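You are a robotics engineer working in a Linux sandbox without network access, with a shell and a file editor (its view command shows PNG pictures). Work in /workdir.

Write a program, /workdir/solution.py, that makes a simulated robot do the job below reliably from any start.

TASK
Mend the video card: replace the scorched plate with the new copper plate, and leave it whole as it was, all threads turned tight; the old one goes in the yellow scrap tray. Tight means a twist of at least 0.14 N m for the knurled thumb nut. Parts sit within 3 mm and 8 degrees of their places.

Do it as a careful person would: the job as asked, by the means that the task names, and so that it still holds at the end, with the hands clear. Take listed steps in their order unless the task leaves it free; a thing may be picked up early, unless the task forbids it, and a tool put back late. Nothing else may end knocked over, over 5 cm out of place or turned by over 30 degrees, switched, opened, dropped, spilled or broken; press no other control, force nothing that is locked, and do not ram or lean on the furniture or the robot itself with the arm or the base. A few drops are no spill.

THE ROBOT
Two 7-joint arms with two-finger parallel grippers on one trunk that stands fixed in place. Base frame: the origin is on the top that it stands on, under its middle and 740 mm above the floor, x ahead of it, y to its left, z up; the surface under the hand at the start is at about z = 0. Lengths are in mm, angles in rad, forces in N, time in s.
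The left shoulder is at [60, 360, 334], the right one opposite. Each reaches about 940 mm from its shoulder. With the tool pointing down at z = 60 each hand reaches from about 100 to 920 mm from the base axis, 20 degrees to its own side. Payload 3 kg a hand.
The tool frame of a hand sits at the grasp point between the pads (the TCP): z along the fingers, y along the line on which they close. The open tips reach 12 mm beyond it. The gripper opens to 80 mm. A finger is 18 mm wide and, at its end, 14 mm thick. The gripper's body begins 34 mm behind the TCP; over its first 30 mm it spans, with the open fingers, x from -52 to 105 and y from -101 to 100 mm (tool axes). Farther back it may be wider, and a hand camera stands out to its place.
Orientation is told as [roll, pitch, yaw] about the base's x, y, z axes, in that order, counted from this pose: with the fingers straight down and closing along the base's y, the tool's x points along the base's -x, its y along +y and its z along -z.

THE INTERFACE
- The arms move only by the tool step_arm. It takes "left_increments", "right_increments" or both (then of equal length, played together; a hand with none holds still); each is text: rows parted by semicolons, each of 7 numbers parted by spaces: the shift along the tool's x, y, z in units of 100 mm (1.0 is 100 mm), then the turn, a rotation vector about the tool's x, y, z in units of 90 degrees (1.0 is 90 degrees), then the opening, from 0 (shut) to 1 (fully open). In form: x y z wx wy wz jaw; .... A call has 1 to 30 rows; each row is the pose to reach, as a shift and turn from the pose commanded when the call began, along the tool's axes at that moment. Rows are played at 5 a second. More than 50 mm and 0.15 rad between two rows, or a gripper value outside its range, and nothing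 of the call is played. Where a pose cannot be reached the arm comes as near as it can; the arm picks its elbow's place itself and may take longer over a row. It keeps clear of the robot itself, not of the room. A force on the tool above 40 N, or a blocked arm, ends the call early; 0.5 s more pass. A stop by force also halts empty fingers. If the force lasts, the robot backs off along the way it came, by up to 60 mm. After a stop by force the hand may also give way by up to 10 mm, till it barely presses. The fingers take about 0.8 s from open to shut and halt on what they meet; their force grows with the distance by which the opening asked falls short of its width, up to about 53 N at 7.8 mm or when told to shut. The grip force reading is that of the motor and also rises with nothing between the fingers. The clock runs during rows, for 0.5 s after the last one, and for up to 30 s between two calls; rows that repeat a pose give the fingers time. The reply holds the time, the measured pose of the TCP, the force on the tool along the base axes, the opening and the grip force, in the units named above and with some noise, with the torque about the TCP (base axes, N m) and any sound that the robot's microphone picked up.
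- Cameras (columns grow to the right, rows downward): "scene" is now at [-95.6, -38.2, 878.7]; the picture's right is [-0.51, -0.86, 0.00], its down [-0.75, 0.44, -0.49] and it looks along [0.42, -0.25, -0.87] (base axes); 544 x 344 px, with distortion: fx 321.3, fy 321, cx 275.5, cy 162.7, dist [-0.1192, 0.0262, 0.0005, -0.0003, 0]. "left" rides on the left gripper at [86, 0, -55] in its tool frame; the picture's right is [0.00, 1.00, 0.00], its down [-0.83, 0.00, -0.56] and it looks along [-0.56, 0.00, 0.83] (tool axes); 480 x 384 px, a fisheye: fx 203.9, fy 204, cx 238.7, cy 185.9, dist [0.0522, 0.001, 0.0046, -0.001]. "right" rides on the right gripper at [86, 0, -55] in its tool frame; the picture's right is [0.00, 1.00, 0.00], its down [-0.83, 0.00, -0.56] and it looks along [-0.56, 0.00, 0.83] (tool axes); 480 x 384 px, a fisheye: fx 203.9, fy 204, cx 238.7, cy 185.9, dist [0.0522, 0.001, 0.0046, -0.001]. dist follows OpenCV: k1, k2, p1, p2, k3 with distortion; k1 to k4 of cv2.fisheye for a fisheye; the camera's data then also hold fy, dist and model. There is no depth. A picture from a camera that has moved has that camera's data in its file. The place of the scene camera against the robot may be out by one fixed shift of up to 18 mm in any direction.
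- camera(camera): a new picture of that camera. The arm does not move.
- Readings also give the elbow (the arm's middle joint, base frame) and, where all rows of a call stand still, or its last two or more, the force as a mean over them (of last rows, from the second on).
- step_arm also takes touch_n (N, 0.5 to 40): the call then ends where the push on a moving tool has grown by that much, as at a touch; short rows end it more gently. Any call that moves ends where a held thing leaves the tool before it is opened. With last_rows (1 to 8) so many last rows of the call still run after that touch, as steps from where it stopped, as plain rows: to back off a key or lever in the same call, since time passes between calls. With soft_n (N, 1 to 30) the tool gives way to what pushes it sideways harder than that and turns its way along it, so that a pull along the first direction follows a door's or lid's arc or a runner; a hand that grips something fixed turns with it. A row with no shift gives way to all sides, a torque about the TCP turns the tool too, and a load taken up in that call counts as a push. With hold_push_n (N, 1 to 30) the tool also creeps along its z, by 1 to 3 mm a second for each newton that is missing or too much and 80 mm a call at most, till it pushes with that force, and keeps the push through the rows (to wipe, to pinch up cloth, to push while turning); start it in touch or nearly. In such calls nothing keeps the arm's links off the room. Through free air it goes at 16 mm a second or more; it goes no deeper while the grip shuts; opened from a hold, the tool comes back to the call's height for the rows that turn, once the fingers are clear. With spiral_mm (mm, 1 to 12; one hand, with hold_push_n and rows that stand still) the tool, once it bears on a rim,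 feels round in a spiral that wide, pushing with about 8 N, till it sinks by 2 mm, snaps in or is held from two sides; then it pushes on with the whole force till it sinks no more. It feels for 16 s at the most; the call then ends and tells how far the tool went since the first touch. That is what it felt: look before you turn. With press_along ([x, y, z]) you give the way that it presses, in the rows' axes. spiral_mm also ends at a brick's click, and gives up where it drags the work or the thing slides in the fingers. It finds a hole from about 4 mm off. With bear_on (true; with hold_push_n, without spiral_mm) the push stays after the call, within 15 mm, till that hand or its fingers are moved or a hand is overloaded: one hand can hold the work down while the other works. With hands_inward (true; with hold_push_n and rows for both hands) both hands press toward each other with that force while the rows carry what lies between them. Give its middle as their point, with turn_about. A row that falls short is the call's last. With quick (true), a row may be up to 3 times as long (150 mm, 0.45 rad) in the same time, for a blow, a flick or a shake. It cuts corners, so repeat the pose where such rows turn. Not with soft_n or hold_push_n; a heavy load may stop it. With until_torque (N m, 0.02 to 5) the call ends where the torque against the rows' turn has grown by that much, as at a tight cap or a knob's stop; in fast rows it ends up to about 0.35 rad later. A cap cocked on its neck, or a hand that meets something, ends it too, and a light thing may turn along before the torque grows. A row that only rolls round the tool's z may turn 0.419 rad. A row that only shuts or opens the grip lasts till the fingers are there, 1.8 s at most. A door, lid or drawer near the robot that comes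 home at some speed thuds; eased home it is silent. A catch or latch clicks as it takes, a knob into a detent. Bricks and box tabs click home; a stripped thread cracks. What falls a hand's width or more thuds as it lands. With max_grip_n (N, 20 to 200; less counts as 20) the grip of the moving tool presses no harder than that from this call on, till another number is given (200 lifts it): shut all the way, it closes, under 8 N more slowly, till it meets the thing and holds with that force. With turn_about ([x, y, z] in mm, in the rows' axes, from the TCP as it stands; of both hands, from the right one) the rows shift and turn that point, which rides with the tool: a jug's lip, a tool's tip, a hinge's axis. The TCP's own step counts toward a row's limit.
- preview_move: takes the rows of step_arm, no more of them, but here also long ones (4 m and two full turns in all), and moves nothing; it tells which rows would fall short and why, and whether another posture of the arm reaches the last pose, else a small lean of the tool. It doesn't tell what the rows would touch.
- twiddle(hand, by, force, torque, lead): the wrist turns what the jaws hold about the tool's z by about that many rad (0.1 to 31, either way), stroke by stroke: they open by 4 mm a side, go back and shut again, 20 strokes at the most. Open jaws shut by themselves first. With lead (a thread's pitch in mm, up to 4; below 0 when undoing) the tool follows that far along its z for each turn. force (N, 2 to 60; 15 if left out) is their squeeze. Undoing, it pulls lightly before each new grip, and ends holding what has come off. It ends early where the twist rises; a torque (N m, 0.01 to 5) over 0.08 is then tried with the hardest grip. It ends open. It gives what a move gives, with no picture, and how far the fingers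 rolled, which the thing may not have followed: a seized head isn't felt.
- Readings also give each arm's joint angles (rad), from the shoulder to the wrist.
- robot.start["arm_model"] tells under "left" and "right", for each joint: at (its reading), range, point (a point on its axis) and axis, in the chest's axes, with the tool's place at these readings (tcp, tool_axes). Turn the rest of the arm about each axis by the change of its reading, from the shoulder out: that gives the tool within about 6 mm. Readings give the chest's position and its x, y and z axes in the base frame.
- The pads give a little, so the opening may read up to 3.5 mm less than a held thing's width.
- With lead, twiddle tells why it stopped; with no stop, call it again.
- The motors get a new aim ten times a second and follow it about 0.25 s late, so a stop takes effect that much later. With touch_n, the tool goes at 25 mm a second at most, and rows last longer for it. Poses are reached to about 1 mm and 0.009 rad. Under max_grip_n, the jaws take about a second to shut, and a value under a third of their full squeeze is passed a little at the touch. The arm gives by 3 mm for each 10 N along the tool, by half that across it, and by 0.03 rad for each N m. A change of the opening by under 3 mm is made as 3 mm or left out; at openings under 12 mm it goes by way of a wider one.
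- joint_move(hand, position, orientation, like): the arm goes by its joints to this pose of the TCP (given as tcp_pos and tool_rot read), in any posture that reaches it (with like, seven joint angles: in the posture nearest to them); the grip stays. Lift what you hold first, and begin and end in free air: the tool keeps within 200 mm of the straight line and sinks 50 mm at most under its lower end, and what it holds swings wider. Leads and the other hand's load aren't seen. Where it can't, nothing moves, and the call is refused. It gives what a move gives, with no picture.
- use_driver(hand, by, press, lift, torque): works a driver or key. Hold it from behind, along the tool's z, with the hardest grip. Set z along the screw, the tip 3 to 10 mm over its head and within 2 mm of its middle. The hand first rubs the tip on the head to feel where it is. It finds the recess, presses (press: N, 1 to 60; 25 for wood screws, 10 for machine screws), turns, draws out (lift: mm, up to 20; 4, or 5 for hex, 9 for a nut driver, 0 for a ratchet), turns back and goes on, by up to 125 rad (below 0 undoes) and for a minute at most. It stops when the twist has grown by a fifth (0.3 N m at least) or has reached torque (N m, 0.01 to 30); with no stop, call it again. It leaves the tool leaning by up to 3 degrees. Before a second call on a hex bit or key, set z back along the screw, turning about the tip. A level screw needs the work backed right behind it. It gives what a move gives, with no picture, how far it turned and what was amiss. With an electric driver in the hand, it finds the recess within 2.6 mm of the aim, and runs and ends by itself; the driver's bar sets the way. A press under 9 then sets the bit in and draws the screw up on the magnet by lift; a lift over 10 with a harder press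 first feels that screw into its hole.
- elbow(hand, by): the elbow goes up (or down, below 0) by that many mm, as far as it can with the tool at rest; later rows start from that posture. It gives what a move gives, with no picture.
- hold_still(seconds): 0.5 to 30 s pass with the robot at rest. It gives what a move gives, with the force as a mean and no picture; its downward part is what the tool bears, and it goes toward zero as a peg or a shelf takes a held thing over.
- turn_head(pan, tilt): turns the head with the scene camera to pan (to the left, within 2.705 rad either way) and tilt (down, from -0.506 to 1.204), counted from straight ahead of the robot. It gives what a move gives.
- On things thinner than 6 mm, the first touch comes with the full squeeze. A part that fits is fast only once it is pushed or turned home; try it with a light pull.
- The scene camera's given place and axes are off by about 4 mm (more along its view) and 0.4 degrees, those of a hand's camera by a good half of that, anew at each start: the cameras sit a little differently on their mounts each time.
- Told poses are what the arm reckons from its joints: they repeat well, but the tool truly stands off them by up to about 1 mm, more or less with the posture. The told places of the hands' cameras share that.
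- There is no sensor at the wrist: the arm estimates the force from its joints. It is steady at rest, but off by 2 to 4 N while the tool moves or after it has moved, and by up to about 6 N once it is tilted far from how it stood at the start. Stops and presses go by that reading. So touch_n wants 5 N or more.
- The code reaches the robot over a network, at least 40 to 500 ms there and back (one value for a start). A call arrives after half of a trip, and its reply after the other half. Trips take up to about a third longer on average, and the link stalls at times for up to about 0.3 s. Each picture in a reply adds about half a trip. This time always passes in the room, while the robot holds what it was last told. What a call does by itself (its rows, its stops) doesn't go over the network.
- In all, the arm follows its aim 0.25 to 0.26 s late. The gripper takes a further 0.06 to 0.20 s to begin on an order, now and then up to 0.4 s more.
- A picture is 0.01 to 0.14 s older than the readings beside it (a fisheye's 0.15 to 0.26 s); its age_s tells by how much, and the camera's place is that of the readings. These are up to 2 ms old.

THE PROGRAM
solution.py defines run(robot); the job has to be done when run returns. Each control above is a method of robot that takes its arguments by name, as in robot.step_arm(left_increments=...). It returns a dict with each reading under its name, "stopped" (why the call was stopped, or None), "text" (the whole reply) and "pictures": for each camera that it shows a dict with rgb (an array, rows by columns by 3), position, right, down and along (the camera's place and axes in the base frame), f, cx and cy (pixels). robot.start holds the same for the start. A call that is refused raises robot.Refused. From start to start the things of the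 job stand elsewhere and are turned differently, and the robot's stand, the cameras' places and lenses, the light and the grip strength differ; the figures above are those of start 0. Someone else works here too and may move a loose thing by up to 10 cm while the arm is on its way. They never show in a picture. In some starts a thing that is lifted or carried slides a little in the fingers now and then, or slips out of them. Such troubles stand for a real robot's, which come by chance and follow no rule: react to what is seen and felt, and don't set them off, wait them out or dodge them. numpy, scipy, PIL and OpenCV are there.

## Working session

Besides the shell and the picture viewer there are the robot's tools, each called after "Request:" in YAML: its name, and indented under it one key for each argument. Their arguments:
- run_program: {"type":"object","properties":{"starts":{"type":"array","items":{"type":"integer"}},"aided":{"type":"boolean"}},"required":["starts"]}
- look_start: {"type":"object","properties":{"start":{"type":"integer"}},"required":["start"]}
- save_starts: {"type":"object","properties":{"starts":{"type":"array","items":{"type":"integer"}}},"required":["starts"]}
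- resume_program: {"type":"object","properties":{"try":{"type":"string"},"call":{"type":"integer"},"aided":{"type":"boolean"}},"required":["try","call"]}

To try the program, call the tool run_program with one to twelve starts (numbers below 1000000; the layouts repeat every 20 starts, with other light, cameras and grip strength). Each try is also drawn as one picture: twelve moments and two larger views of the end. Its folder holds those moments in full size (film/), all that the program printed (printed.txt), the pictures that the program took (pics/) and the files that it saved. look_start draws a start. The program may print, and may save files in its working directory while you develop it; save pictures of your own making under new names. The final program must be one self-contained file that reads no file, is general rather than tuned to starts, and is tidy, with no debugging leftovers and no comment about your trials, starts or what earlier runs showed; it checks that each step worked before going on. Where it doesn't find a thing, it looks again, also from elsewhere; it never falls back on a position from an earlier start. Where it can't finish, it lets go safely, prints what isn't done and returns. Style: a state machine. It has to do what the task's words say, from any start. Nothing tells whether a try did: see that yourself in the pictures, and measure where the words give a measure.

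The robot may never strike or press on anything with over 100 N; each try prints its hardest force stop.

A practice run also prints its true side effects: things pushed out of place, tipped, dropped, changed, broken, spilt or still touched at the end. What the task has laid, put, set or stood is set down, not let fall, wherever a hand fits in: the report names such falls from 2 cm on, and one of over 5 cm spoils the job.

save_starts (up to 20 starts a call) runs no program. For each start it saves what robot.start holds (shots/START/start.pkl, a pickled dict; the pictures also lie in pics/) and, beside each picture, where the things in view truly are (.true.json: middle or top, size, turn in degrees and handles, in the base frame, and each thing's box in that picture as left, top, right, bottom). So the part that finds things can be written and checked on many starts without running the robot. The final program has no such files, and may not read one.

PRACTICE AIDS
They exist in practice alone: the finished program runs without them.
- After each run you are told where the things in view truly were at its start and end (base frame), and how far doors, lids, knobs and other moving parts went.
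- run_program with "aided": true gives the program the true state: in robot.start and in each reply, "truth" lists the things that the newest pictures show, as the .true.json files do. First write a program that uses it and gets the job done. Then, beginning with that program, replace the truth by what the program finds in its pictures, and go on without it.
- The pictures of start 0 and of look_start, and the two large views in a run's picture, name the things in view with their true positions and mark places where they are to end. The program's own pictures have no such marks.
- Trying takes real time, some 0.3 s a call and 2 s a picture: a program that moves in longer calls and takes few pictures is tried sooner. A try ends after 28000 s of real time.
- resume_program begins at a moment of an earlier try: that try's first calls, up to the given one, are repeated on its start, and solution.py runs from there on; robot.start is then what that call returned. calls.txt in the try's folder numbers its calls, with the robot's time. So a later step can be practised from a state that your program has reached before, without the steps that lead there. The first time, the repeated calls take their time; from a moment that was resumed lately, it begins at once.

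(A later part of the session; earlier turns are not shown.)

```bash
cd /workdir; cat src/50_vision*
```

```text
# ----------------------------------------------------------------------------- seeing

HAND_CAMERA = np.array([86.0, 0.0, -55.0])


class View:
    """A picture with its camera's model. A hand's view also knows the tool's pose and the opening.

    Its value is the brightness as a multiple of the picture's usual one.
    """

    def __init__(self, picture, lens_shift=np.zeros(6), tool=None, width=80.0, white=np.ones(3)):
        self.told = level(*picture['position'])
        axes = np.array([picture['right'], picture['down'], picture['along']], float).T
        self.told[:3, :3] = Rotation.from_matrix(axes).as_matrix()
        self.focal = np.array([picture['f'], picture.get('fy', picture['f'])], float)
        self.centre = np.array([picture['cx'], picture['cy']], float)
        self.dist = np.array(picture['dist'], float)
        self.fisheye = picture['model'] == 'fisheye'
        self.tool, self.width = tool, width
        self.rgb = cv2.GaussianBlur(np.asarray(picture['rgb'] / white, np.float32), (0, 0), 0.7)
        self.hue, self.saturation, value = cv2.split(cv2.cvtColor(self.rgb, cv2.COLOR_RGB2HSV))
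        self.value = value / np.median(value[value > 25])
        self.correct(lens_shift)

    def correct(self, lens_shift):
        self.camera = self.told @ pose(lens_shift[:3], lens_shift[3:])
        self.eye = self.camera[:3, 3]

    def bend(self, radius):
        """The lens's factor on an angle from the axis (fisheye) or on its tangent."""
        terms = self.dist if self.fisheye else self.dist[[0, 1, 4]]
        return 1 + sum(k * radius ** (2 * i + 2) for i, k in enumerate(terms))

    def project(self, points):
        local = (np.asarray(points, float) - self.eye) @ self.camera[:3, :3]
        sideways = norm(local[..., :2], axis=-1, keepdims=True) + 1e-9
        angle = np.arctan2(sideways, local[..., 2:])
        radius = angle if self.fisheye else np.tan(np.minimum(angle, 1.0))
        return local[..., :2] / sideways * radius * self.bend(radius) * self.focal + self.centre

    def on_plane(self, pixels, z):
        flat = (np.asarray(pixels, float) - self.centre) / self.focal
        radius = bent = norm(flat, axis=-1, keepdims=True) + 1e-9
        for _ in range(10):
            radius = bent / self.bend(radius)
        angle = radius if self.fisheye else np.arctan(radius)
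        ray = np.concatenate([flat / bent * np.sin(angle), np.cos(angle)], -1) @ self.camera[:3, :3].T
        return self.eye + ray * (self.eye[2] - z) / np.maximum(-ray[..., 2:], 0.02)

    def shows(self, points):
        """Which points lie in the picture and are not hidden by the camera's own hand."""
        pixels = self.project(points)
        shown = ((pixels > 3) & (pixels < np.array(self.rgb.shape[1::-1]) - 4)).all(-1)
        if self.tool is None:
            return shown
        shown &= norm(pixels - self.centre, axis=-1) < 228
        ray = carry(inv(self.tool), points) - HAND_CAMERA
        shown &= ray[..., 2] > -0.37 * ray[..., 0]
        for x in (11, 0, -11):
            share = (x - HAND_CAMERA[0]) / np.minimum(ray[..., 0], -1e-6)
            y, z = np.abs(share * ray[..., 1]) - self.width / 2, HAND_CAMERA[2] + share * ray[..., 2]
            shown &= ~((share < 1.05) & (z < 15) & (y > -3) & (y < 26 - 0.6 * z))
        return shown

    def sample(self, image, pixels):
        grid = np.asarray(pixels, np.float32).reshape(-1, 2)
        rows = np.resize(grid, (len(grid) // 1024 + 1, 1024, 2))
        values = cv2.remap(np.asarray(image, np.float32), rows, None, cv2.INTER_LINEAR, borderMode=cv2.BORDER_REPLICATE)
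        return values.reshape(-1, *image.shape[2:])[:len(grid)].reshape(np.shape(pixels)[:-1] + image.shape[2:])


def white_of(picture):
    """A hand camera's colour cast, from the white body of the hand at the bottom of its picture."""
    body = np.median(picture['rgb'][-40:-10, 150:330].reshape(-1, 3), 0) + 1.0
    return body / body.mean()


def colour_at(views, colour, points):
    """For each view and point: 1 where it has the colour, 0 where not, nan where it isn't shown."""
    return np.array([np.where(view.shows(points), view.sample(colour(view), view.project(points)), np.nan)
                     for view in views])


def mean_of(values, axis=None, least=1):
    """The mean of what is known, and 0 where too little is."""
    known = np.isfinite(values).sum(axis)
    return np.where(known >= least, np.nansum(values, axis) / np.maximum(known, 1), 0.0)


def hue_within(view, middle, spread):
    return np.abs(wrap(view.hue - middle, 360)) < spread


def red(view):
    return hue_within(view, 2, 12) & (view.saturation > 0.36) & (view.value > 0.3)


def copper(view):
    return hue_within(view, 23, 8) & (view.saturation > 0.46) & (view.value > 0.55)


def brown(view):
    return hue_within(view, 22, 18) & (view.saturation > 0.15) & (view.value < 0.95)


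def yellow(view):
    return hue_within(view, 42, 9) & (view.saturation > 0.6) & (view.value > 0.3)


def blue(view):
    return hue_within(view, 204, 20) & (view.saturation > 0.28) & (view.value > 0.2)


def wood(view):
    return hue_within(view, 39, 9) & (np.abs(view.saturation - 0.44) < 0.16) & (view.value > 0.6)


def bare(view):
    return blue(view) | wood(view)


def pale(view):
    return (view.saturation < 0.22) & (view.value > 0.6)


def grey(view):
    return (view.saturation < 0.24) | (view.value < 0.35)


def paper(view):
    return (view.saturation < 0.27) * np.clip(view.value / 0.7, 0, 1) ** 2


def redness(view):
    return view.rgb[..., 0] - view.rgb[..., 1]


def warmth(view):
    return view.rgb[..., 0] - view.rgb[..., 2]


def yellowness(view):
    return (view.rgb[..., 0] + view.rgb[..., 1]) / 2 - 2 * view.rgb[..., 2]


def whiteness(view):
    return view.rgb.min(-1)


def darkness(view):
    return -view.rgb.max(-1)


def any_colour(view):
    return view.rgb


def rectangle(length, width, spacing):
    """Points round a rectangle, its corners left out, with their outward normals."""
    rim = []
    for normal, reach, span in (((1, 0), length, width), ((-1, 0), length, width),
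                                ((0, 1), width, length), ((0, -1), width, length)):
        for along in np.linspace(-span / 2, span / 2, round(span / spacing) + 2)[1:-1]:
            rim.append((normal[0] * reach / 2 + normal[1] * along, normal[1] * reach / 2 + normal[0] * along, *normal))
    return np.array(rim)


def circle(x, radius, count, outward=1):
    angles = (np.arange(count) + 0.5) * 2 * math.pi / count
    cos, sin = np.cos(angles), np.sin(angles)
    return np.stack([x + radius * cos, radius * sin, outward * cos, outward * sin], -1)


def wall(rim, top, foot):
    """Outline rows (x, y, normal x, normal y, top, foot) of an upright wall."""
    return np.column_stack([rim, np.tile([top, foot], (len(rim), 1))])


def outline_seen(kind, place, view):
    """A thing's outline as a view sees it: a wall that faces the camera ends at its foot, and its top hides what's behind."""
    eye, outline = carry(inv(place), view.eye), kind.outline
    facing = ((eye[:2] - outline[:, :2]) * outline[:, 2:4]).sum(-1) > 0
    points = np.column_stack([outline[:, :2], np.where(facing, outline[:, 5], outline[:, 4])])
    normals = np.column_stack([outline[:, 2:4], np.zeros(len(outline))])
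    at_top = points + (eye - points) * (points[:, 2:] / (points[:, 2:] - eye[2]))
    hidden = (points[:, 2] < 0) & (np.abs(at_top[:, :2]) < np.array(kind.face) / 2).all(-1)
    shown = view.shows(carry(place, np.nan_to_num(points))) & ~np.isnan(points[:, 2]) & ~hidden
    return points[shown], normals[shown]


def find_edges(view, image, place, points, normals, reach):
    """Where a grey image falls off across an outline, or a coloured one changes: pixels, normals and strengths."""
    pixels = view.project(carry(place, points))
    along = view.project(carry(place, points + 0.1 * np.cross(normals, (0, 0, 1)))) - pixels
    across = along[:, ::-1] * (1, -1) / (norm(along, axis=-1, keepdims=True) + 1e-9)
    outward = view.project(carry(place, points + 0.1 * normals)) - pixels
    across *= np.where((across * outward).sum(-1, keepdims=True) < 0, -1, 1)
    width = np.clip(reach * view.focal[0] / norm(carry(place, points) - view.eye, axis=-1), 2, 30)[:, None]
    steps = np.arange(-math.ceil(width.max()) - 1.5, math.ceil(width.max()) + 2, 0.5)
    line = pixels[:, None] + steps[:, None] * across[:, None]
    profile = sum(view.sample(image, line + side * across[:, None, ::-1] * (1, -1)) for side in (-1, 0, 1)) / 3
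    fall, steps = profile[:, :-4] - profile[:, 4:], steps[2:-2]
    if fall.ndim == 3:
        fall = norm(fall, axis=-1) / 2
    best = np.clip((fall * np.exp(-(steps / width) ** 2 / 2) * (np.abs(steps) <= width)).argmax(1), 1, len(steps) - 2)
    before, peak, after = (fall[np.arange(len(best)), best + i] for i in (-1, 0, 1))
    offset = steps[best] + 0.5 * np.clip((after - before) / np.maximum(4 * peak - 2 * before - 2 * after, 1e-3), -1, 1)
    return pixels + offset[:, None] * across, across, peak


LYING_FLAT = (30, 30, 1e-3, 1e-5, 1e-5, 0.5)
ANY_POSE = (30, 30, 30, 0.3, 0.3, 0.5)
LENS_SPREAD = (3, 3, 3, 0.001, 0.001, 0.001)


def fit_outline(views, kind, channel, start, spread=LYING_FLAT, reach=8.0, frame=None, calibrate=False):
    """Moves a thing's outline onto the edges in views. Gives its pose and the share of it that lies on edges.

    The spread tells how freely it shifts and turns, in its own frame or in the given one.
    With calibrate, the views' camera is corrected as well, and the correction is given third.
    """
    images = [channel(view) for view in views]
    spread = np.array(tuple(spread) + (LENS_SPREAD if calibrate else ()), float)
    change, frame = np.zeros(len(spread)), start if frame is None else frame

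    def placed(values):
        for view in views if calibrate else ():
            view.correct(values[6:])
        return frame @ pose(values[:3], values[3:6]) @ inv(frame) @ start

    def misses(values):
        trial = placed(values)
        return np.concatenate([((view.project(carry(trial, points)) - pixels) * across).sum(-1)
                               for view, points, pixels, across, _ in found])

    for window in (reach, reach, reach / 2, reach / 4, 1.0, 0.7):
        place, found = placed(change), []
        for view, image in zip(views, images):
            points, normals = outline_seen(kind, place, view)
            if len(points) >= 0.2 * len(kind.outline):
                found.append((view, points, *find_edges(view, image, place, points, normals, window)))
        if not found:
            return place, 0.0, change[6:]
        strength = np.concatenate([item[4] for item in found])
        trust = np.clip(strength / max(12.0, 0.6 * np.median(strength)), 0, 1) ** 2
        miss = misses(change)
        slope = np.stack([misses(change + 1e-4 * unit) - miss for unit in np.eye(len(change))], -1) / 1e-4 * spread
        step = np.zeros(len(change))
        for scale in np.geomspace(max(0.6, window), 0.6, 6):
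            weight = trust / (1 + ((miss + slope @ step) / scale) ** 2) ** 2 / scale ** 2
            step = -np.linalg.solve(slope.T * weight @ slope + np.eye(len(step)), slope.T * weight @ miss + change / spread)
        change = change + step * spread
    ranges = np.concatenate([norm(carry(place, points) - view.eye, axis=-1) / view.focal[0] for view, points, *_ in found])
    on_edges = (np.abs(misses(change)) < np.maximum(1.0, 0.35 / ranges)) & (trust > 0.2)
    return placed(change), float(on_edges.mean()), change[6:]
```

```bash
cd /workdir; cat src/55_things*
```

```text
# ----------------------------------------------------------------------------- the things of the job

STUD_SPACING = 86.0
STUD_TOP = 65.5
SHROUD_TOP = 52.0
FAN_TOP = 48.0
SEAT_TOP = 20.0
NUT_TOP = 76.0
NUT_LOOSE_TOP = 81.0
HOLDER_TOP = 19.0
TRAY_FLOOR = 4.0
LEAFLET_WIDTH = 420.0
LEAFLET_LEAN = 0.47


def shroud_outline():
    rim = rectangle(160, 58, 4)
    sides, ends = rim[rim[:, 2] == 0], rim[(rim[:, 2] != 0) & (np.abs(rim[:, 1]) > 11)]
    fans = [wall(circle(x, 22.6, 32, -1), 0, np.nan) for x in (-33, 33)]
    return np.vstack([wall(sides, 0, -10.5), wall(ends, 0, np.nan), *fans])


def sink_outline():
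    """Its two eyes and their necks, the fins next to the fans, its sides, and the fans' hubs and screws."""
    ring, neck, block = circle(86, 8, 24), rectangle(158, 13.6, 2), rectangle(125.8, 58, 4)
    fin = block[block[:, 2] > 0] * (1, 1, -1, 1)
    screws = [circle(33 + x, 1.9, 4) + (0, y, 0, 0) for x in (-21.6, 21.6) for y in (-21.6, 21.6)]
    eye = np.vstack([ring[ring[:, 0] > 82], circle(86, 3.1, 12, -1), neck[(neck[:, 0] > 73) & (neck[:, 2] == 0)]])
    end = np.vstack([wall(eye, -25, -25), wall(fin, -12, -12), wall(np.vstack([circle(33, 8.1, 12), *screws]), 0, 0)])
    return np.vstack([end, end * (-1, 1, -1, 1, 1, 1), wall(block[block[:, 2] == 0][::3], -8, -28)])


def grip_pose(yaw, depth, along, pitch):
    """The tool in a part's frame, with its camera's side raised by pitch and its tips so deep under the top."""
    tip = 12 * math.cos(pitch) + 9 * abs(math.sin(pitch))
    return level(0, 0, 0, yaw) @ level(along, 0, tip - depth) @ FINGERS_DOWN @ pose(turn=(0, pitch, 0))


@dataclasses.dataclass(eq=False)
class Kind:
    """A kind of thing, how it looks and how it is gripped. A thing's pose is that of the middle of its top."""

    size: tuple
    period: float  # the turn that leaves it the same, 0 if any does
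    face: tuple  # the part of its top that has its colour
    colour: object
    outline: np.ndarray
    channels: tuple  # images in which its outline may show
    tries: int = 2  # of fitting the outline, from guesses a little apart
    sure: float = 0.45  # the least share of the outline that must show
    blur: float = 0.0  # what one view can't tell of its place
    lean: float = 0.75  # how far it may lean while it is carried
    opening: float = 80.0
    holds: tuple = ()  # (cost, depth, shift along it, pitch) of its grips

    def __post_init__(self):
        self.grips = [(cost, grip_pose(yaw, *hold)) for cost, *hold in self.holds for yaw in self.same_looks()]
        self.is_long = self.size[0] > 2 * self.size[1]
        self.depth = max((hold[1] for hold in self.holds), default=0.0)
        spans = (np.linspace(-side, side, 2 + side // 20) / 2 for side in self.size[:2])
        self.underside = grid(*spans, -self.size[2]).reshape(-1, 3)
        self.body = np.vstack([self.underside * (1, 1, share) for share in (0, 0.5, 1)])

    def same_looks(self):
        return np.arange(0, 2 * math.pi - 0.01, self.period or math.pi / 6)

    def fit(self, views, guess, spread=LYING_FLAT, frame=None):
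        """The pose near a guess that fits the views, and how sure it is that this thing lies there."""
        spread = tuple(spread[:5]) + (spread[5] if self.period else 1e-5,)
        axes, chance, best = guess if frame is None else frame, np.random.default_rng(0), (guess, 0.0)
        face = grid(*(np.linspace(-side, side, 8) / 2 for side in self.face))
        for attempt, channel in zip(range(self.tries), itertools.cycle(self.channels)):
            nudge = chance.normal(0, np.minimum(spread, (3, 3, 4, 0.03, 0.03, 0.04))) * (attempt >= len(self.channels))
            start = axes @ pose(nudge[:3], nudge[3:]) @ inv(axes) @ guess
            place, quality, _ = fit_outline(views, self, channel, start, spread, 7.0, frame)
            if frame is None:
                quality *= min(1.0, float(mean_of(colour_at(views, self.colour, carry(place, face)), least=8)) / 0.45)
            if quality > best[1] + 0.03:
                best = place, quality
            if quality > 0.85:
                break
        return best

    def fit_held(self, view, guess):
        """The same for a thing between the pads, where it can do little but sink and, if it is long, tip."""
        spread = (1.2, 1, 10, 0.005, 0.3 if self.is_long else 0.005, 0.01)
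        return self.fit([view], guess, spread, level(*view.tool[:3, 3], yaw_of(view.tool)))

    def guesses(self, views, near, z, reach, count=4):
        """Poses at a height round a point where a patch of the thing's colour has about its shape."""
        step = max(2.0, self.face[1] / 12)
        offsets = np.arange(-reach - self.face[0], reach + self.face[0], step)
        points = grid(near[0] + offsets, near[1] + offsets, z)
        seen = mean_of(colour_at(views, self.colour, points), 0).astype(np.float32)
        half = math.ceil(0.75 * self.face[0] / step) + 3
        patch = grid(*[np.arange(-half, half + 1) * step] * 2)
        yaws, scores = np.arange(0, max(self.period, 0.1), 0.13), []
        for yaw in yaws:
            beyond = (np.abs(carry(level(0, 0, 0, -yaw), patch)[..., :2]) - np.array(self.face) / 2).max(-1)
            inside, round_it = beyond < 0, (beyond > step) & (beyond < 4 * step)
            scores.append(cv2.filter2D(seen, -1, (inside / inside.sum() - round_it / round_it.sum()).astype(np.float32)))
        score = np.max(scores, 0) * (norm(points[..., :2] - near[:2], axis=-1) < reach)
        for _ in range(count):
            cell = np.unravel_index(score.argmax(), score.shape)
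            if score[cell] < 0.12:
                return
            yield level(*points[cell], yaws[np.argmax([layer[cell] for layer in scores])])
            score[norm(points - points[cell], axis=-1) < 0.7 * self.face[0]] = 0

    def find(self, views, near, z, reach, spread=LYING_FLAT):
        """The pose of the thing within reach of a point, or None."""
        fits = [self.fit(views, guess, spread) for guess in self.guesses(views, near, z, reach)]
        place, quality = max(fits, key=lambda fit: fit[1], default=(None, 0.0))
        return place if quality > self.sure else None


NUT_OUTLINE = np.vstack([wall(circle(0, 9.9, 24), 0, 0), wall(circle(0, 2.6, 8, -1), 0, 0)])
PLATE_OUTLINE = np.vstack([wall(rectangle(40, 40, 3), 0, 0), wall(rectangle(40, 40, 3), np.nan, -6)])
PLATE_HOLDS = ((0, 4.5, 0, 0.0), (5, 4.5, 0, 0.2), (10, 4.5, 0, 0.4), (14, 4.5, 0, 0.5), (17, 4.5, 0, 0.58),
               (19, 4.5, 0, 0.65), (21, 4.5, 0, 0.72), (18, 3, 8, 0.3), (18, 3, -8, -0.3), (20, 3, 8, 0.45))
SHROUD = Kind((188, 58, 29), math.pi, (160, 58), red, shroud_outline(), (redness,),
              holds=((0, 11, 0, 0.0), (6, 11, 15, 0.0), (8, 11, 0, 0.15), (9, 11, 25, 0.15), (12, 11, 38, 0.2),
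                     (16, 11, 52, 0.25), (18, 11, 52, 0.4)))
SINK = Kind((188, 58, 28), math.pi, (118, 52), grey, sink_outline(), (any_colour, whiteness), tries=24, sure=0.55,
            lean=0.35, holds=((0, 24, 0, 0.15), (3, 24, 12, 0.2), (7, 24, 24, 0.25), (13, 24, 36, 0.3), (19, 24, 48, 0.35)))
NUT = Kind((20, 20, 24), 0, (17, 17), pale, NUT_OUTLINE, (whiteness, any_colour), tries=12, sure=0.6, blur=2.5,
           opening=38.0, holds=((0, 20, 0, 0.0), (5, 20, 0, -0.12), (9, 20, 0, 0.25)))
NEW_PLATE = Kind((40, 40, 6), math.pi / 2, (40, 40), copper, PLATE_OUTLINE, (any_colour, warmth), tries=8,
                 opening=51.0, holds=PLATE_HOLDS)
OLD_PLATE = Kind((40, 40, 6), math.pi / 2, (40, 40), brown, wall(rectangle(40, 40, 3), 0, np.nan), (warmth, darkness),
                 blur=2.0, opening=51.0, holds=PLATE_HOLDS)
TRAY = Kind((104, 104, 24), math.pi / 2, (104, 104), yellow, wall(rectangle(104, 104, 8), 0, -24), (yellowness,))


class Part:
    """A loose thing: where it is, where it was at first, and how far it has been dealt with."""

    def __init__(self, name, kind, room):
        self.name, self.kind, self.room = name, kind, room
        self.place = self.home = None
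        self.fitted = self.tight = False

    def put(self, place):
        self.place = place
        self.room.low[self.name] = Box(place, self.kind.size)

    def begin_at(self, place):
        self.home = place
        self.put(place)

    def is_at(self, place, within):
        return norm(self.place[:3, 3] - place[:3, 3]) < within

    def is_parked(self):
        return self.place[2, 3] < self.kind.size[2] + 4


def red_patches(view):
    """Where a view shows large red patches on a blue ground, the likeliest first."""
    count, labels = cv2.connectedComponents(cv2.dilate(red(view).astype(np.uint8), np.ones((3, 3))))
    found = []
    for label in range(1, count):
        pixels = np.argwhere(labels == label)[:, ::-1]
        middle = view.on_plane(pixels.mean(0), SHROUD_TOP)
        if len(pixels) > 25 and norm(middle[:2]) < 900:
            ground = mean_of(colour_at([view], blue, middle * (1, 1, 0) + grid(*[np.linspace(-130, 130, 14)] * 2)))
            found.append((len(pixels) * (float(ground) + 0.02), middle))
    return [middle for _, middle in sorted(found, key=lambda item: -item[0])]


def find_leaflet(views, card):
    """The pose of the middle of the leaflet's lower edge, with y pointing behind it, or None.

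    Seen from the front it is a pale band of known width with the coloured table before and beside it.
    """
    step, half = 5.0, LEAFLET_WIDTH / 2
    offsets = np.arange(-600, 600, step)
    x, y = np.moveaxis(grid(np.arange(-56, 57) * step, np.arange(-8, 9) * step)[..., :2], -1, 0)
    band = (np.abs(x) < half) & (y > 0) & (y < 30)
    before = (np.abs(x) < half) & (y < 0) & (y > -30)
    beside = (np.abs(x) > half + 12) & (np.abs(y - 5) < 20)
    ground = grid(offsets, offsets)
    seen = mean_of(colour_at(views, paper, carry(card, ground)), 0).astype(np.float32)
    best, best_score = None, 0.45
    for yaw in np.arange(-0.7, 0.7, 0.02):
        cells = (carry(level(0, 0, 0, yaw), ground)[..., :2] - offsets[0]) / step
        turned = cv2.remap(seen, cells.astype(np.float32), None, cv2.INTER_LINEAR)
        inside, *outside = (cv2.filter2D(turned, -1, (part / part.sum()).astype(np.float32))
                            for part in (band, before, beside & (x < 0), beside & (x > 0)))
        score = inside - outside[0] - 0.25 * (outside[1] + outside[2])
        score *= (np.abs(ground[..., 0]) < 250) & (np.abs(ground[..., 1] - 210) < 160)
        cell = np.unravel_index(score.argmax(), score.shape)
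        if score[cell] > best_score:
            best, best_score = card @ level(0, 0, 0, yaw) @ level(*ground[cell]), score[cell]
    return best


def leaflet_solids(edge):
    face = edge @ pose(turn=(-LEAFLET_LEAN, 0, 0)) @ level(0, 10, 300)
    return [Box(face, (LEAFLET_WIDTH + 30, 20, 300)), Box(edge @ level(0, 170, 268), (LEAFLET_WIDTH + 30, 70, 268))]


def card_solids(card):
    solids = {'board': Box(card @ level(0, 0, 18), (262, 86, 18))}
    for end in (-1, 1):
        solids[f'stud {end}'] = Box(card @ level(end * STUD_SPACING, 0, STUD_TOP), (4, 4, STUD_TOP))
        solids[f'bracket {end}'] = Box(card @ level(end * 99, 0, 28), (4, 76, 28))
    return solids
```

```bash
cd /workdir; cat src/60_handling*
```

```text
# ----------------------------------------------------------------------------- looking round and handling parts

OVERVIEW_HEIGHT = 325.0
HAND_UNDERSIDE = np.vstack([grid((-30, 0, 30), np.linspace(-100, 100, 9), -34).reshape(-1, 3),
                            grid((-9, 9), (-40, -20, 20, 40), 12).reshape(-1, 3), [(87, 0, -41), (105, 0, -41)]])
DETOURS = [(0, 0), (4, 60), (4, -60), (8, 130), (8, -130)]
FIRM_HOLD = 2.5
RIM_DEPTH = 3.5
NUT_LIFT = 15.0
THREAD_PITCH = 0.7
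FLAT_ANGLE = math.pi / 4
TURNING_GAP = 32.0
TURNINGS = [(0, 5, 0.0), (1, 4, 0.0), (3, 3, 0.0), (7, 2, 0.0), (10, 2, 0.2), (10, 2, -0.2),
            (17, 1, 0.0), (19, 1, 0.25), (19, 1, -0.25)]  # (cost, flats in a stroke, pitch)


def underside_with(part, grip):
    """The lowest points of the hand and of the part that it holds, in the tool's frame."""
    return np.vstack([HAND_UNDERSIDE, carry(inv(grip), part.kind.underside)])


def squared(held, grip):
    """How a part sits once the pads have shut on it: they leave it only its shift and turn in their plane."""
    off = held @ grip
    return pose(off[:3, 3] * (1, 0, 1), turn_of(off) * (0, 1, 0)) @ inv(grip)


def cheapest_first(options):
    return sorted(options, key=lambda option: option[0])


class Handling:
    """The working arm's skills: to look round, and to pick up, carry, set down, insert and turn parts."""

    def __init__(self, arm, room):
        self.arm, self.room = arm, room
        self.carried = None
        self.held = np.eye(4)
        self.pocket = np.eye(4)
        self.chance = np.random.default_rng(0)
        self.variety = 0.0

    def varied(self, options):
        """Options by their cost, which after a trouble is shaken a little so that the next try differs."""
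        return cheapest_first((cost + self.variety * self.chance.random(), *rest) for cost, *rest in options)

    def look_round(self, centre, height):
        """Views of a point from above it, or as near as the arm gets, with the hand turned four ways."""
        arm, options = self.arm, []
        yaw, offsets = yaw_of(arm.tool @ FINGERS_DOWN), (0, -40, 40, -90, 90, -150, 150)
        for x, y, turn, lift in itertools.product(offsets, offsets, (0, -1, 1), (0, 50)):
            tool = level(centre[0] + x, centre[1] + y, height + lift, yaw + turn) @ FINGERS_DOWN
            options.append((math.hypot(x, y) * 25 / height + abs(turn) + lift / 5, [tool], None))
        arm.get_ready(self.varied(options), wanted=3)
        arm.set_jaw(80)
        views, stand = [arm.look()], arm.joints
        for turn in (1, 2, 3, -1, -2, -3):
            posture = stand + np.eye(7)[6] * turn * 1.35 * np.sign(stand[6] + 0.8)
            if len(views) < 4 and self.room.slack(arm.hand, posture, travelling=True) > 0 and arm.travel(posture):
                arm.set_jaw(80)
                views.append(arm.look())
        return views

    def is_at_pocket(self, tool):
        return gap(self.pocket, tool)[0] < 22

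    def clears_rim(self, tool):
        """The plate's pocket has notches for the fingers only in the middle of two sides; elsewhere they stay above its rim."""
        local = inv(self.pocket) @ tool
        tips = carry(local, [(-9, 0, 12), (9, 0, 12)])
        return not self.is_at_pocket(tool) or abs(local[1, 1]) > 0.9 or tips[:, 2].min() > -RIM_DEPTH

    def choices(self, part, grips, targets, start=None):
        """Grips and targets that the hand has room for, as (cost, want of room, grip, target, first and last pose)."""
        for grip_cost, grip in grips:
            first = part.place @ grip if start is None else start
            if start is None and not (self.clears_rim(first) and self.room.can_reach(self.arm.hand, way_up(self.arm.hand, first)[::-1])):
                continue
            lasts = [target @ grip for _, target in targets]
            for (target_cost, target), last, slack in zip(targets, lasts, self.room.hand_slack(lasts)):
                want = max(0.0, AMPLE_SLACK - slack)
                if slack > (0 if start is None else -4) and self.clears_rim(last):
                    yield grip_cost + target_cost + want + 3 * gap(first, last)[1], want, grip, target, first, last

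    def skims(self, part, grips, targets, start=None):
        """The ways to bring a part low over the table, from where it lies or from a tool's pose that holds it."""
        room, hand = self.room, self.arm.hand
        choices = [(cost + detour_cost, detour, *rest) for cost, *rest in self.choices(part, grips, targets, start)
                   for detour_cost, detour in DETOURS]
        for cost, detour, want, grip, target, first, last in self.varied(choices)[:2500]:
            chord = last[:2, 3] - first[:2, 3]
            aside = np.array([-chord[1], chord[0]]) * detour / max(norm(chord), 60)
            way = room.skim([first, shifted(blend(first, last, 0.5), *aside), last], underside_with(part, grip))
            if room.tall_slack(carry_each(way, carry(inv(grip), part.kind.body)), -2.0).min() > 0:
                lead_in = way_up(hand, first)[::-1] if start is None else [first]
                yield cost - want, lead_in + way + way_up(hand, last), (grip, target, way)

    def way_down(self, part, grip, tool):
        """Poses from the height of travel down to a tool's; near the table they keep a held part straight."""
        above = self.room.skim([tool], underside_with(part, grip))[0]
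        rise = TRAVEL_HEIGHT - above[2, 3]
        return [raised(self.arm.hand, above, rise * share) for share in (1, 0.6, 0.3) if rise > 0] + [above, tool]

    def can_come_down(self, part, grip, tool):
        with self.room.carrying(part.kind, grip):
            return self.room.can_reach(self.arm.hand, self.way_down(part, grip, tool))

    def lifts(self, part, targets):
        """The ways to lift a part high, with grips that can come down on a target from there."""
        usable = []
        for cost, _, grip, target, first, last in self.varied(self.choices(part, part.kind.grips, targets))[:600]:
            if not any(grip is known for known in usable) and self.can_come_down(part, grip, last):
                usable.append(grip)
                lead_in = way_up(self.arm.hand, first)[:0:-1]
                yield cost, lead_in + self.way_down(part, grip, first)[::-1], (grip, target, None)

    def confirm(self, part, within=7.0):
        """Looks whether a part lies where it is thought to, and notes its exact place."""
        place, quality = part.kind.fit([self.arm.look()], part.place)
        distance, angle = gap(place, part.place)
        if quality < part.kind.sure or distance > within or angle > 0.15:
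            raise Trouble(f'the {part.name} is not where it was')
        if distance > part.kind.blur:
            part.place = place

    def straddle(self, part, grip):
        """From above a part, brings the open fingers round it."""
        arm, kind = self.arm, part.kind
        arm.hover(part.place @ grip, kind.depth + 22, jaw=kind.opening / 80, rest=2)
        self.confirm(part)
        target = part.place @ grip
        arm.hover(target, kind.depth + 10)
        if not arm.hover(target, 0, speed=20, rest=1, touch_n=7):
            raise Trouble(f'the fingers met something at the {part.name}')
        arm.settle(target, close=0.5)

    def holds(self, kind):
        return kind.size[1] - 5 < self.arm.width < kind.size[1] + 0.8

    def shut_on(self, part):
        """Shuts the fingers on a part; where they meet the pocket's rim, they try a little higher."""
        arm, kind = self.arm, part.kind
        for _ in range(4):
            if arm.set_jaw(0, max_grip_n=FULL_GRIP):
                if not self.is_at_pocket(arm.tool) or arm.width < kind.size[1] - 0.1:
                    break
            arm.set_jaw(kind.opening)
            arm.move(shifted(arm.aim, z=0.6), rest=2)
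        if not self.holds(kind):
            raise Trouble(f'the fingers missed the {part.name}')

    def fetch(self, part, targets):
        """Picks a part up with a grip that lets it be brought to one of the targets; gives how far it slid."""
        arm, kind = self.arm, part.kind
        self.room.low.pop(part.name, None)
        try:
            try:
                grip = arm.get_ready(self.skims(part, kind.grips, targets))[0]
            except NoWay:
                grip = arm.get_ready(self.lifts(part, targets))[0]
            self.straddle(part, grip)
            self.shut_on(part)
        finally:
            part.put(part.place)
        return self.lift(part, grip)

    def lift(self, part, grip):
        """Lifts a part that the fingers have shut on clear of what is round it; gives how far it slid."""
        arm, start = self.arm, self.arm.aim
        self.held = squared(inv(arm.tool) @ part.place, grip)
        self.carried, part.fitted = part, False
        del self.room.low[part.name]
        arm.move(*self.room.skim([start], underside_with(part, grip)), speed=25, rest=1, touch_n=14,
                 max_grip_n=FULL_GRIP)
        if arm.stopped and self.holds(part.kind):
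            arm.lower(arm.aim[2, 3] - start[2, 3] + 1)
            self.release()
            raise Trouble(f'the {part.name} does not come away')
        self.check_hold()
        return self.slide()

    def check_hold(self):
        part = self.carried
        part.place = self.arm.tool @ self.held
        if not self.holds(part.kind):
            self.carried = None
            raise Trouble(f'the {part.name} slipped out of the fingers')

    def slide(self):
        """Looks at the held part and notes how it sits; gives how far it has slid, inf where that doesn't show."""
        kind = self.carried.kind
        place, quality = kind.fit_held(self.arm.look(), self.arm.tool @ self.held)
        held = squared(inv(self.arm.tool) @ place, inv(self.held))
        slid = norm(carry(held, kind.underside) - carry(self.held, kind.underside), axis=-1).max()
        if quality < kind.sure or gap(held, self.held)[0] > kind.depth:
            return math.inf
        if slid > FIRM_HOLD:
            self.held = held
        return slid

    def bring(self, targets):
        """Carries the held part to above one of the targets, and gives that."""
        arm, part, grip = self.arm, self.carried, inv(self.held)
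        try:
            _, target, way = arm.way_on(self.skims(part, [(0, grip)], targets, arm.aim))
        except NoWay:
            arm.rise()
            self.check_hold()
            ways = ((cost, self.way_down(part, grip, target @ grip) + way_up(arm.hand, target @ grip), target)
                    for cost, target in targets if self.clears_rim(target @ grip))
            try:
                with self.room.carrying(part.kind, grip):
                    target = arm.get_ready(self.varied(ways))
            finally:
                self.check_hold()
            way = self.room.skim([target @ grip], underside_with(part, grip))
        arrived = arm.move(*way, speed=110, rest=2)
        self.check_hold()
        if not arrived:
            raise Trouble(f'the {self.carried.name} was held up on its way')
        return target

    def height_over(self, target):
        return (self.arm.tool @ self.held)[2, 3] - target[2, 3]

    def set_down(self, target):
        """Lowers the held part till it stands on something, and lets go."""
        arm = self.arm
        touched = arm.lower(max(1.0, self.height_over(target) - 10), 6, speed=25) or arm.lower(25, 6, speed=12)
        self.check_hold()
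        if not touched or self.height_over(target) > 11:
            self.room.low[f'blocked {len(self.room.low)}'] = Box(target, self.carried.kind.size)
            raise Trouble(f'the {self.carried.name} did not come to stand')
        self.release()

    def open_fingers(self):
        """Opens the fingers clear of whatever may be between them."""
        self.arm.set_jaw(max(self.arm.width + 11, NUT.opening))

    def release(self):
        arm, part = self.arm, self.carried
        part.put(arm.tool @ self.held)
        self.carried = None
        arm.set_jaw(part.kind.opening)
        arm.rise(speed=70, rest=2)

    def insert(self, target, entry, play):
        """Lowers the held part into a seat that begins so high above its target; tells whether it is home."""
        arm, kind = self.arm, self.carried.kind
        ready = shifted(target, z=entry + 4) @ inv(self.held)
        arm.move(shifted(ready, z=4), ready, speed=40, rest=1, touch_n=7)
        arm.settle(ready, lever=kind.size[0] / 2)
        if not arm.lower(min(entry + 8, 12), speed=8) and entry > 4:
            arm.lower(entry - 4, speed=15)
        self.check_hold()
        if self.height_over(target) > play:
            arm.feel_round(3)
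            self.check_hold()
        return self.height_over(target) <= play

    def take_up_turning(self, nut, way):
        """Brings the open fingers round a nut with as much room to turn as can be had; gives the grip and the stroke."""
        options = []
        for (cost, flats, pitch), yaw in itertools.product(TURNINGS, np.linspace(0, 2 * math.pi, 48, endpoint=False)):
            grip, stroke = grip_pose(yaw, NUT.depth, 0, pitch), way * flats * FLAT_ANGLE
            tool = nut.place @ grip
            turning = [tool] + rolled(tool, stroke)
            want = max(0.0, AMPLE_SLACK - self.room.hand_slack(turning).min())
            turning = turning[:-1:2] + turning[-1:]
            path = way_up(self.arm.hand, tool)[:0:-1] + turning + turning[-2::-1]
            way_off = turning[1:] + way_up(self.arm.hand, shifted(turning[-1], z=NUT_LIFT)) if way < 0 else []
            options.append((cost + want, path + way_off, (grip, stroke)))
        grip, stroke = self.arm.get_ready(self.varied(options))
        self.straddle(nut, grip)
        return grip, stroke

    def rolled_from(self, start, stroke):
        """How far the tool stands from the start of a stroke, clockwise."""
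        return wrap(yaw_of(start) - yaw_of(self.arm.aim) - stroke / 2) + stroke / 2

    def turn(self, nut, start, stroke, squeeze):
        """Shuts the fingers on a nut and turns it as far as its thread leads.

        Gives the start of the next stroke, moved to where the nut has drawn the hand, and whether this one was whole.
        """
        arm, top = self.arm, nut.place[2, 3]
        rise = np.clip(top - stroke * THREAD_PITCH / (2 * math.pi), NUT_TOP, NUT_LOOSE_TOP) - top
        tools = [start] + rolled(start, stroke, rise)
        whole = arm.play([(tool, 0.0) for tool in tools + tools[-1:]], max_grip_n=squeeze)
        if whole and not self.holds(NUT):
            raise Trouble(f'the fingers missed the {nut.name}')
        rise *= np.clip(self.rolled_from(start, stroke) / stroke, 0, 1)
        nut.put(shifted(nut.place, z=rise))
        return shifted(start, *np.clip(0.4 * (arm.tool - start)[:2, 3], -0.6, 0.6), rise), whole

    def wind_back(self, start, stroke):
        """Opens the fingers and rolls back to the start of a stroke."""
        for _ in range(3):
            tools = [self.arm.aim] + rolled(start, self.rolled_from(start, stroke))[::-1] + [start]
            if self.arm.play([(tool, TURNING_GAP / 80) for tool in tools]):
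                return
        raise Trouble('the hand was held up at the nut')
```

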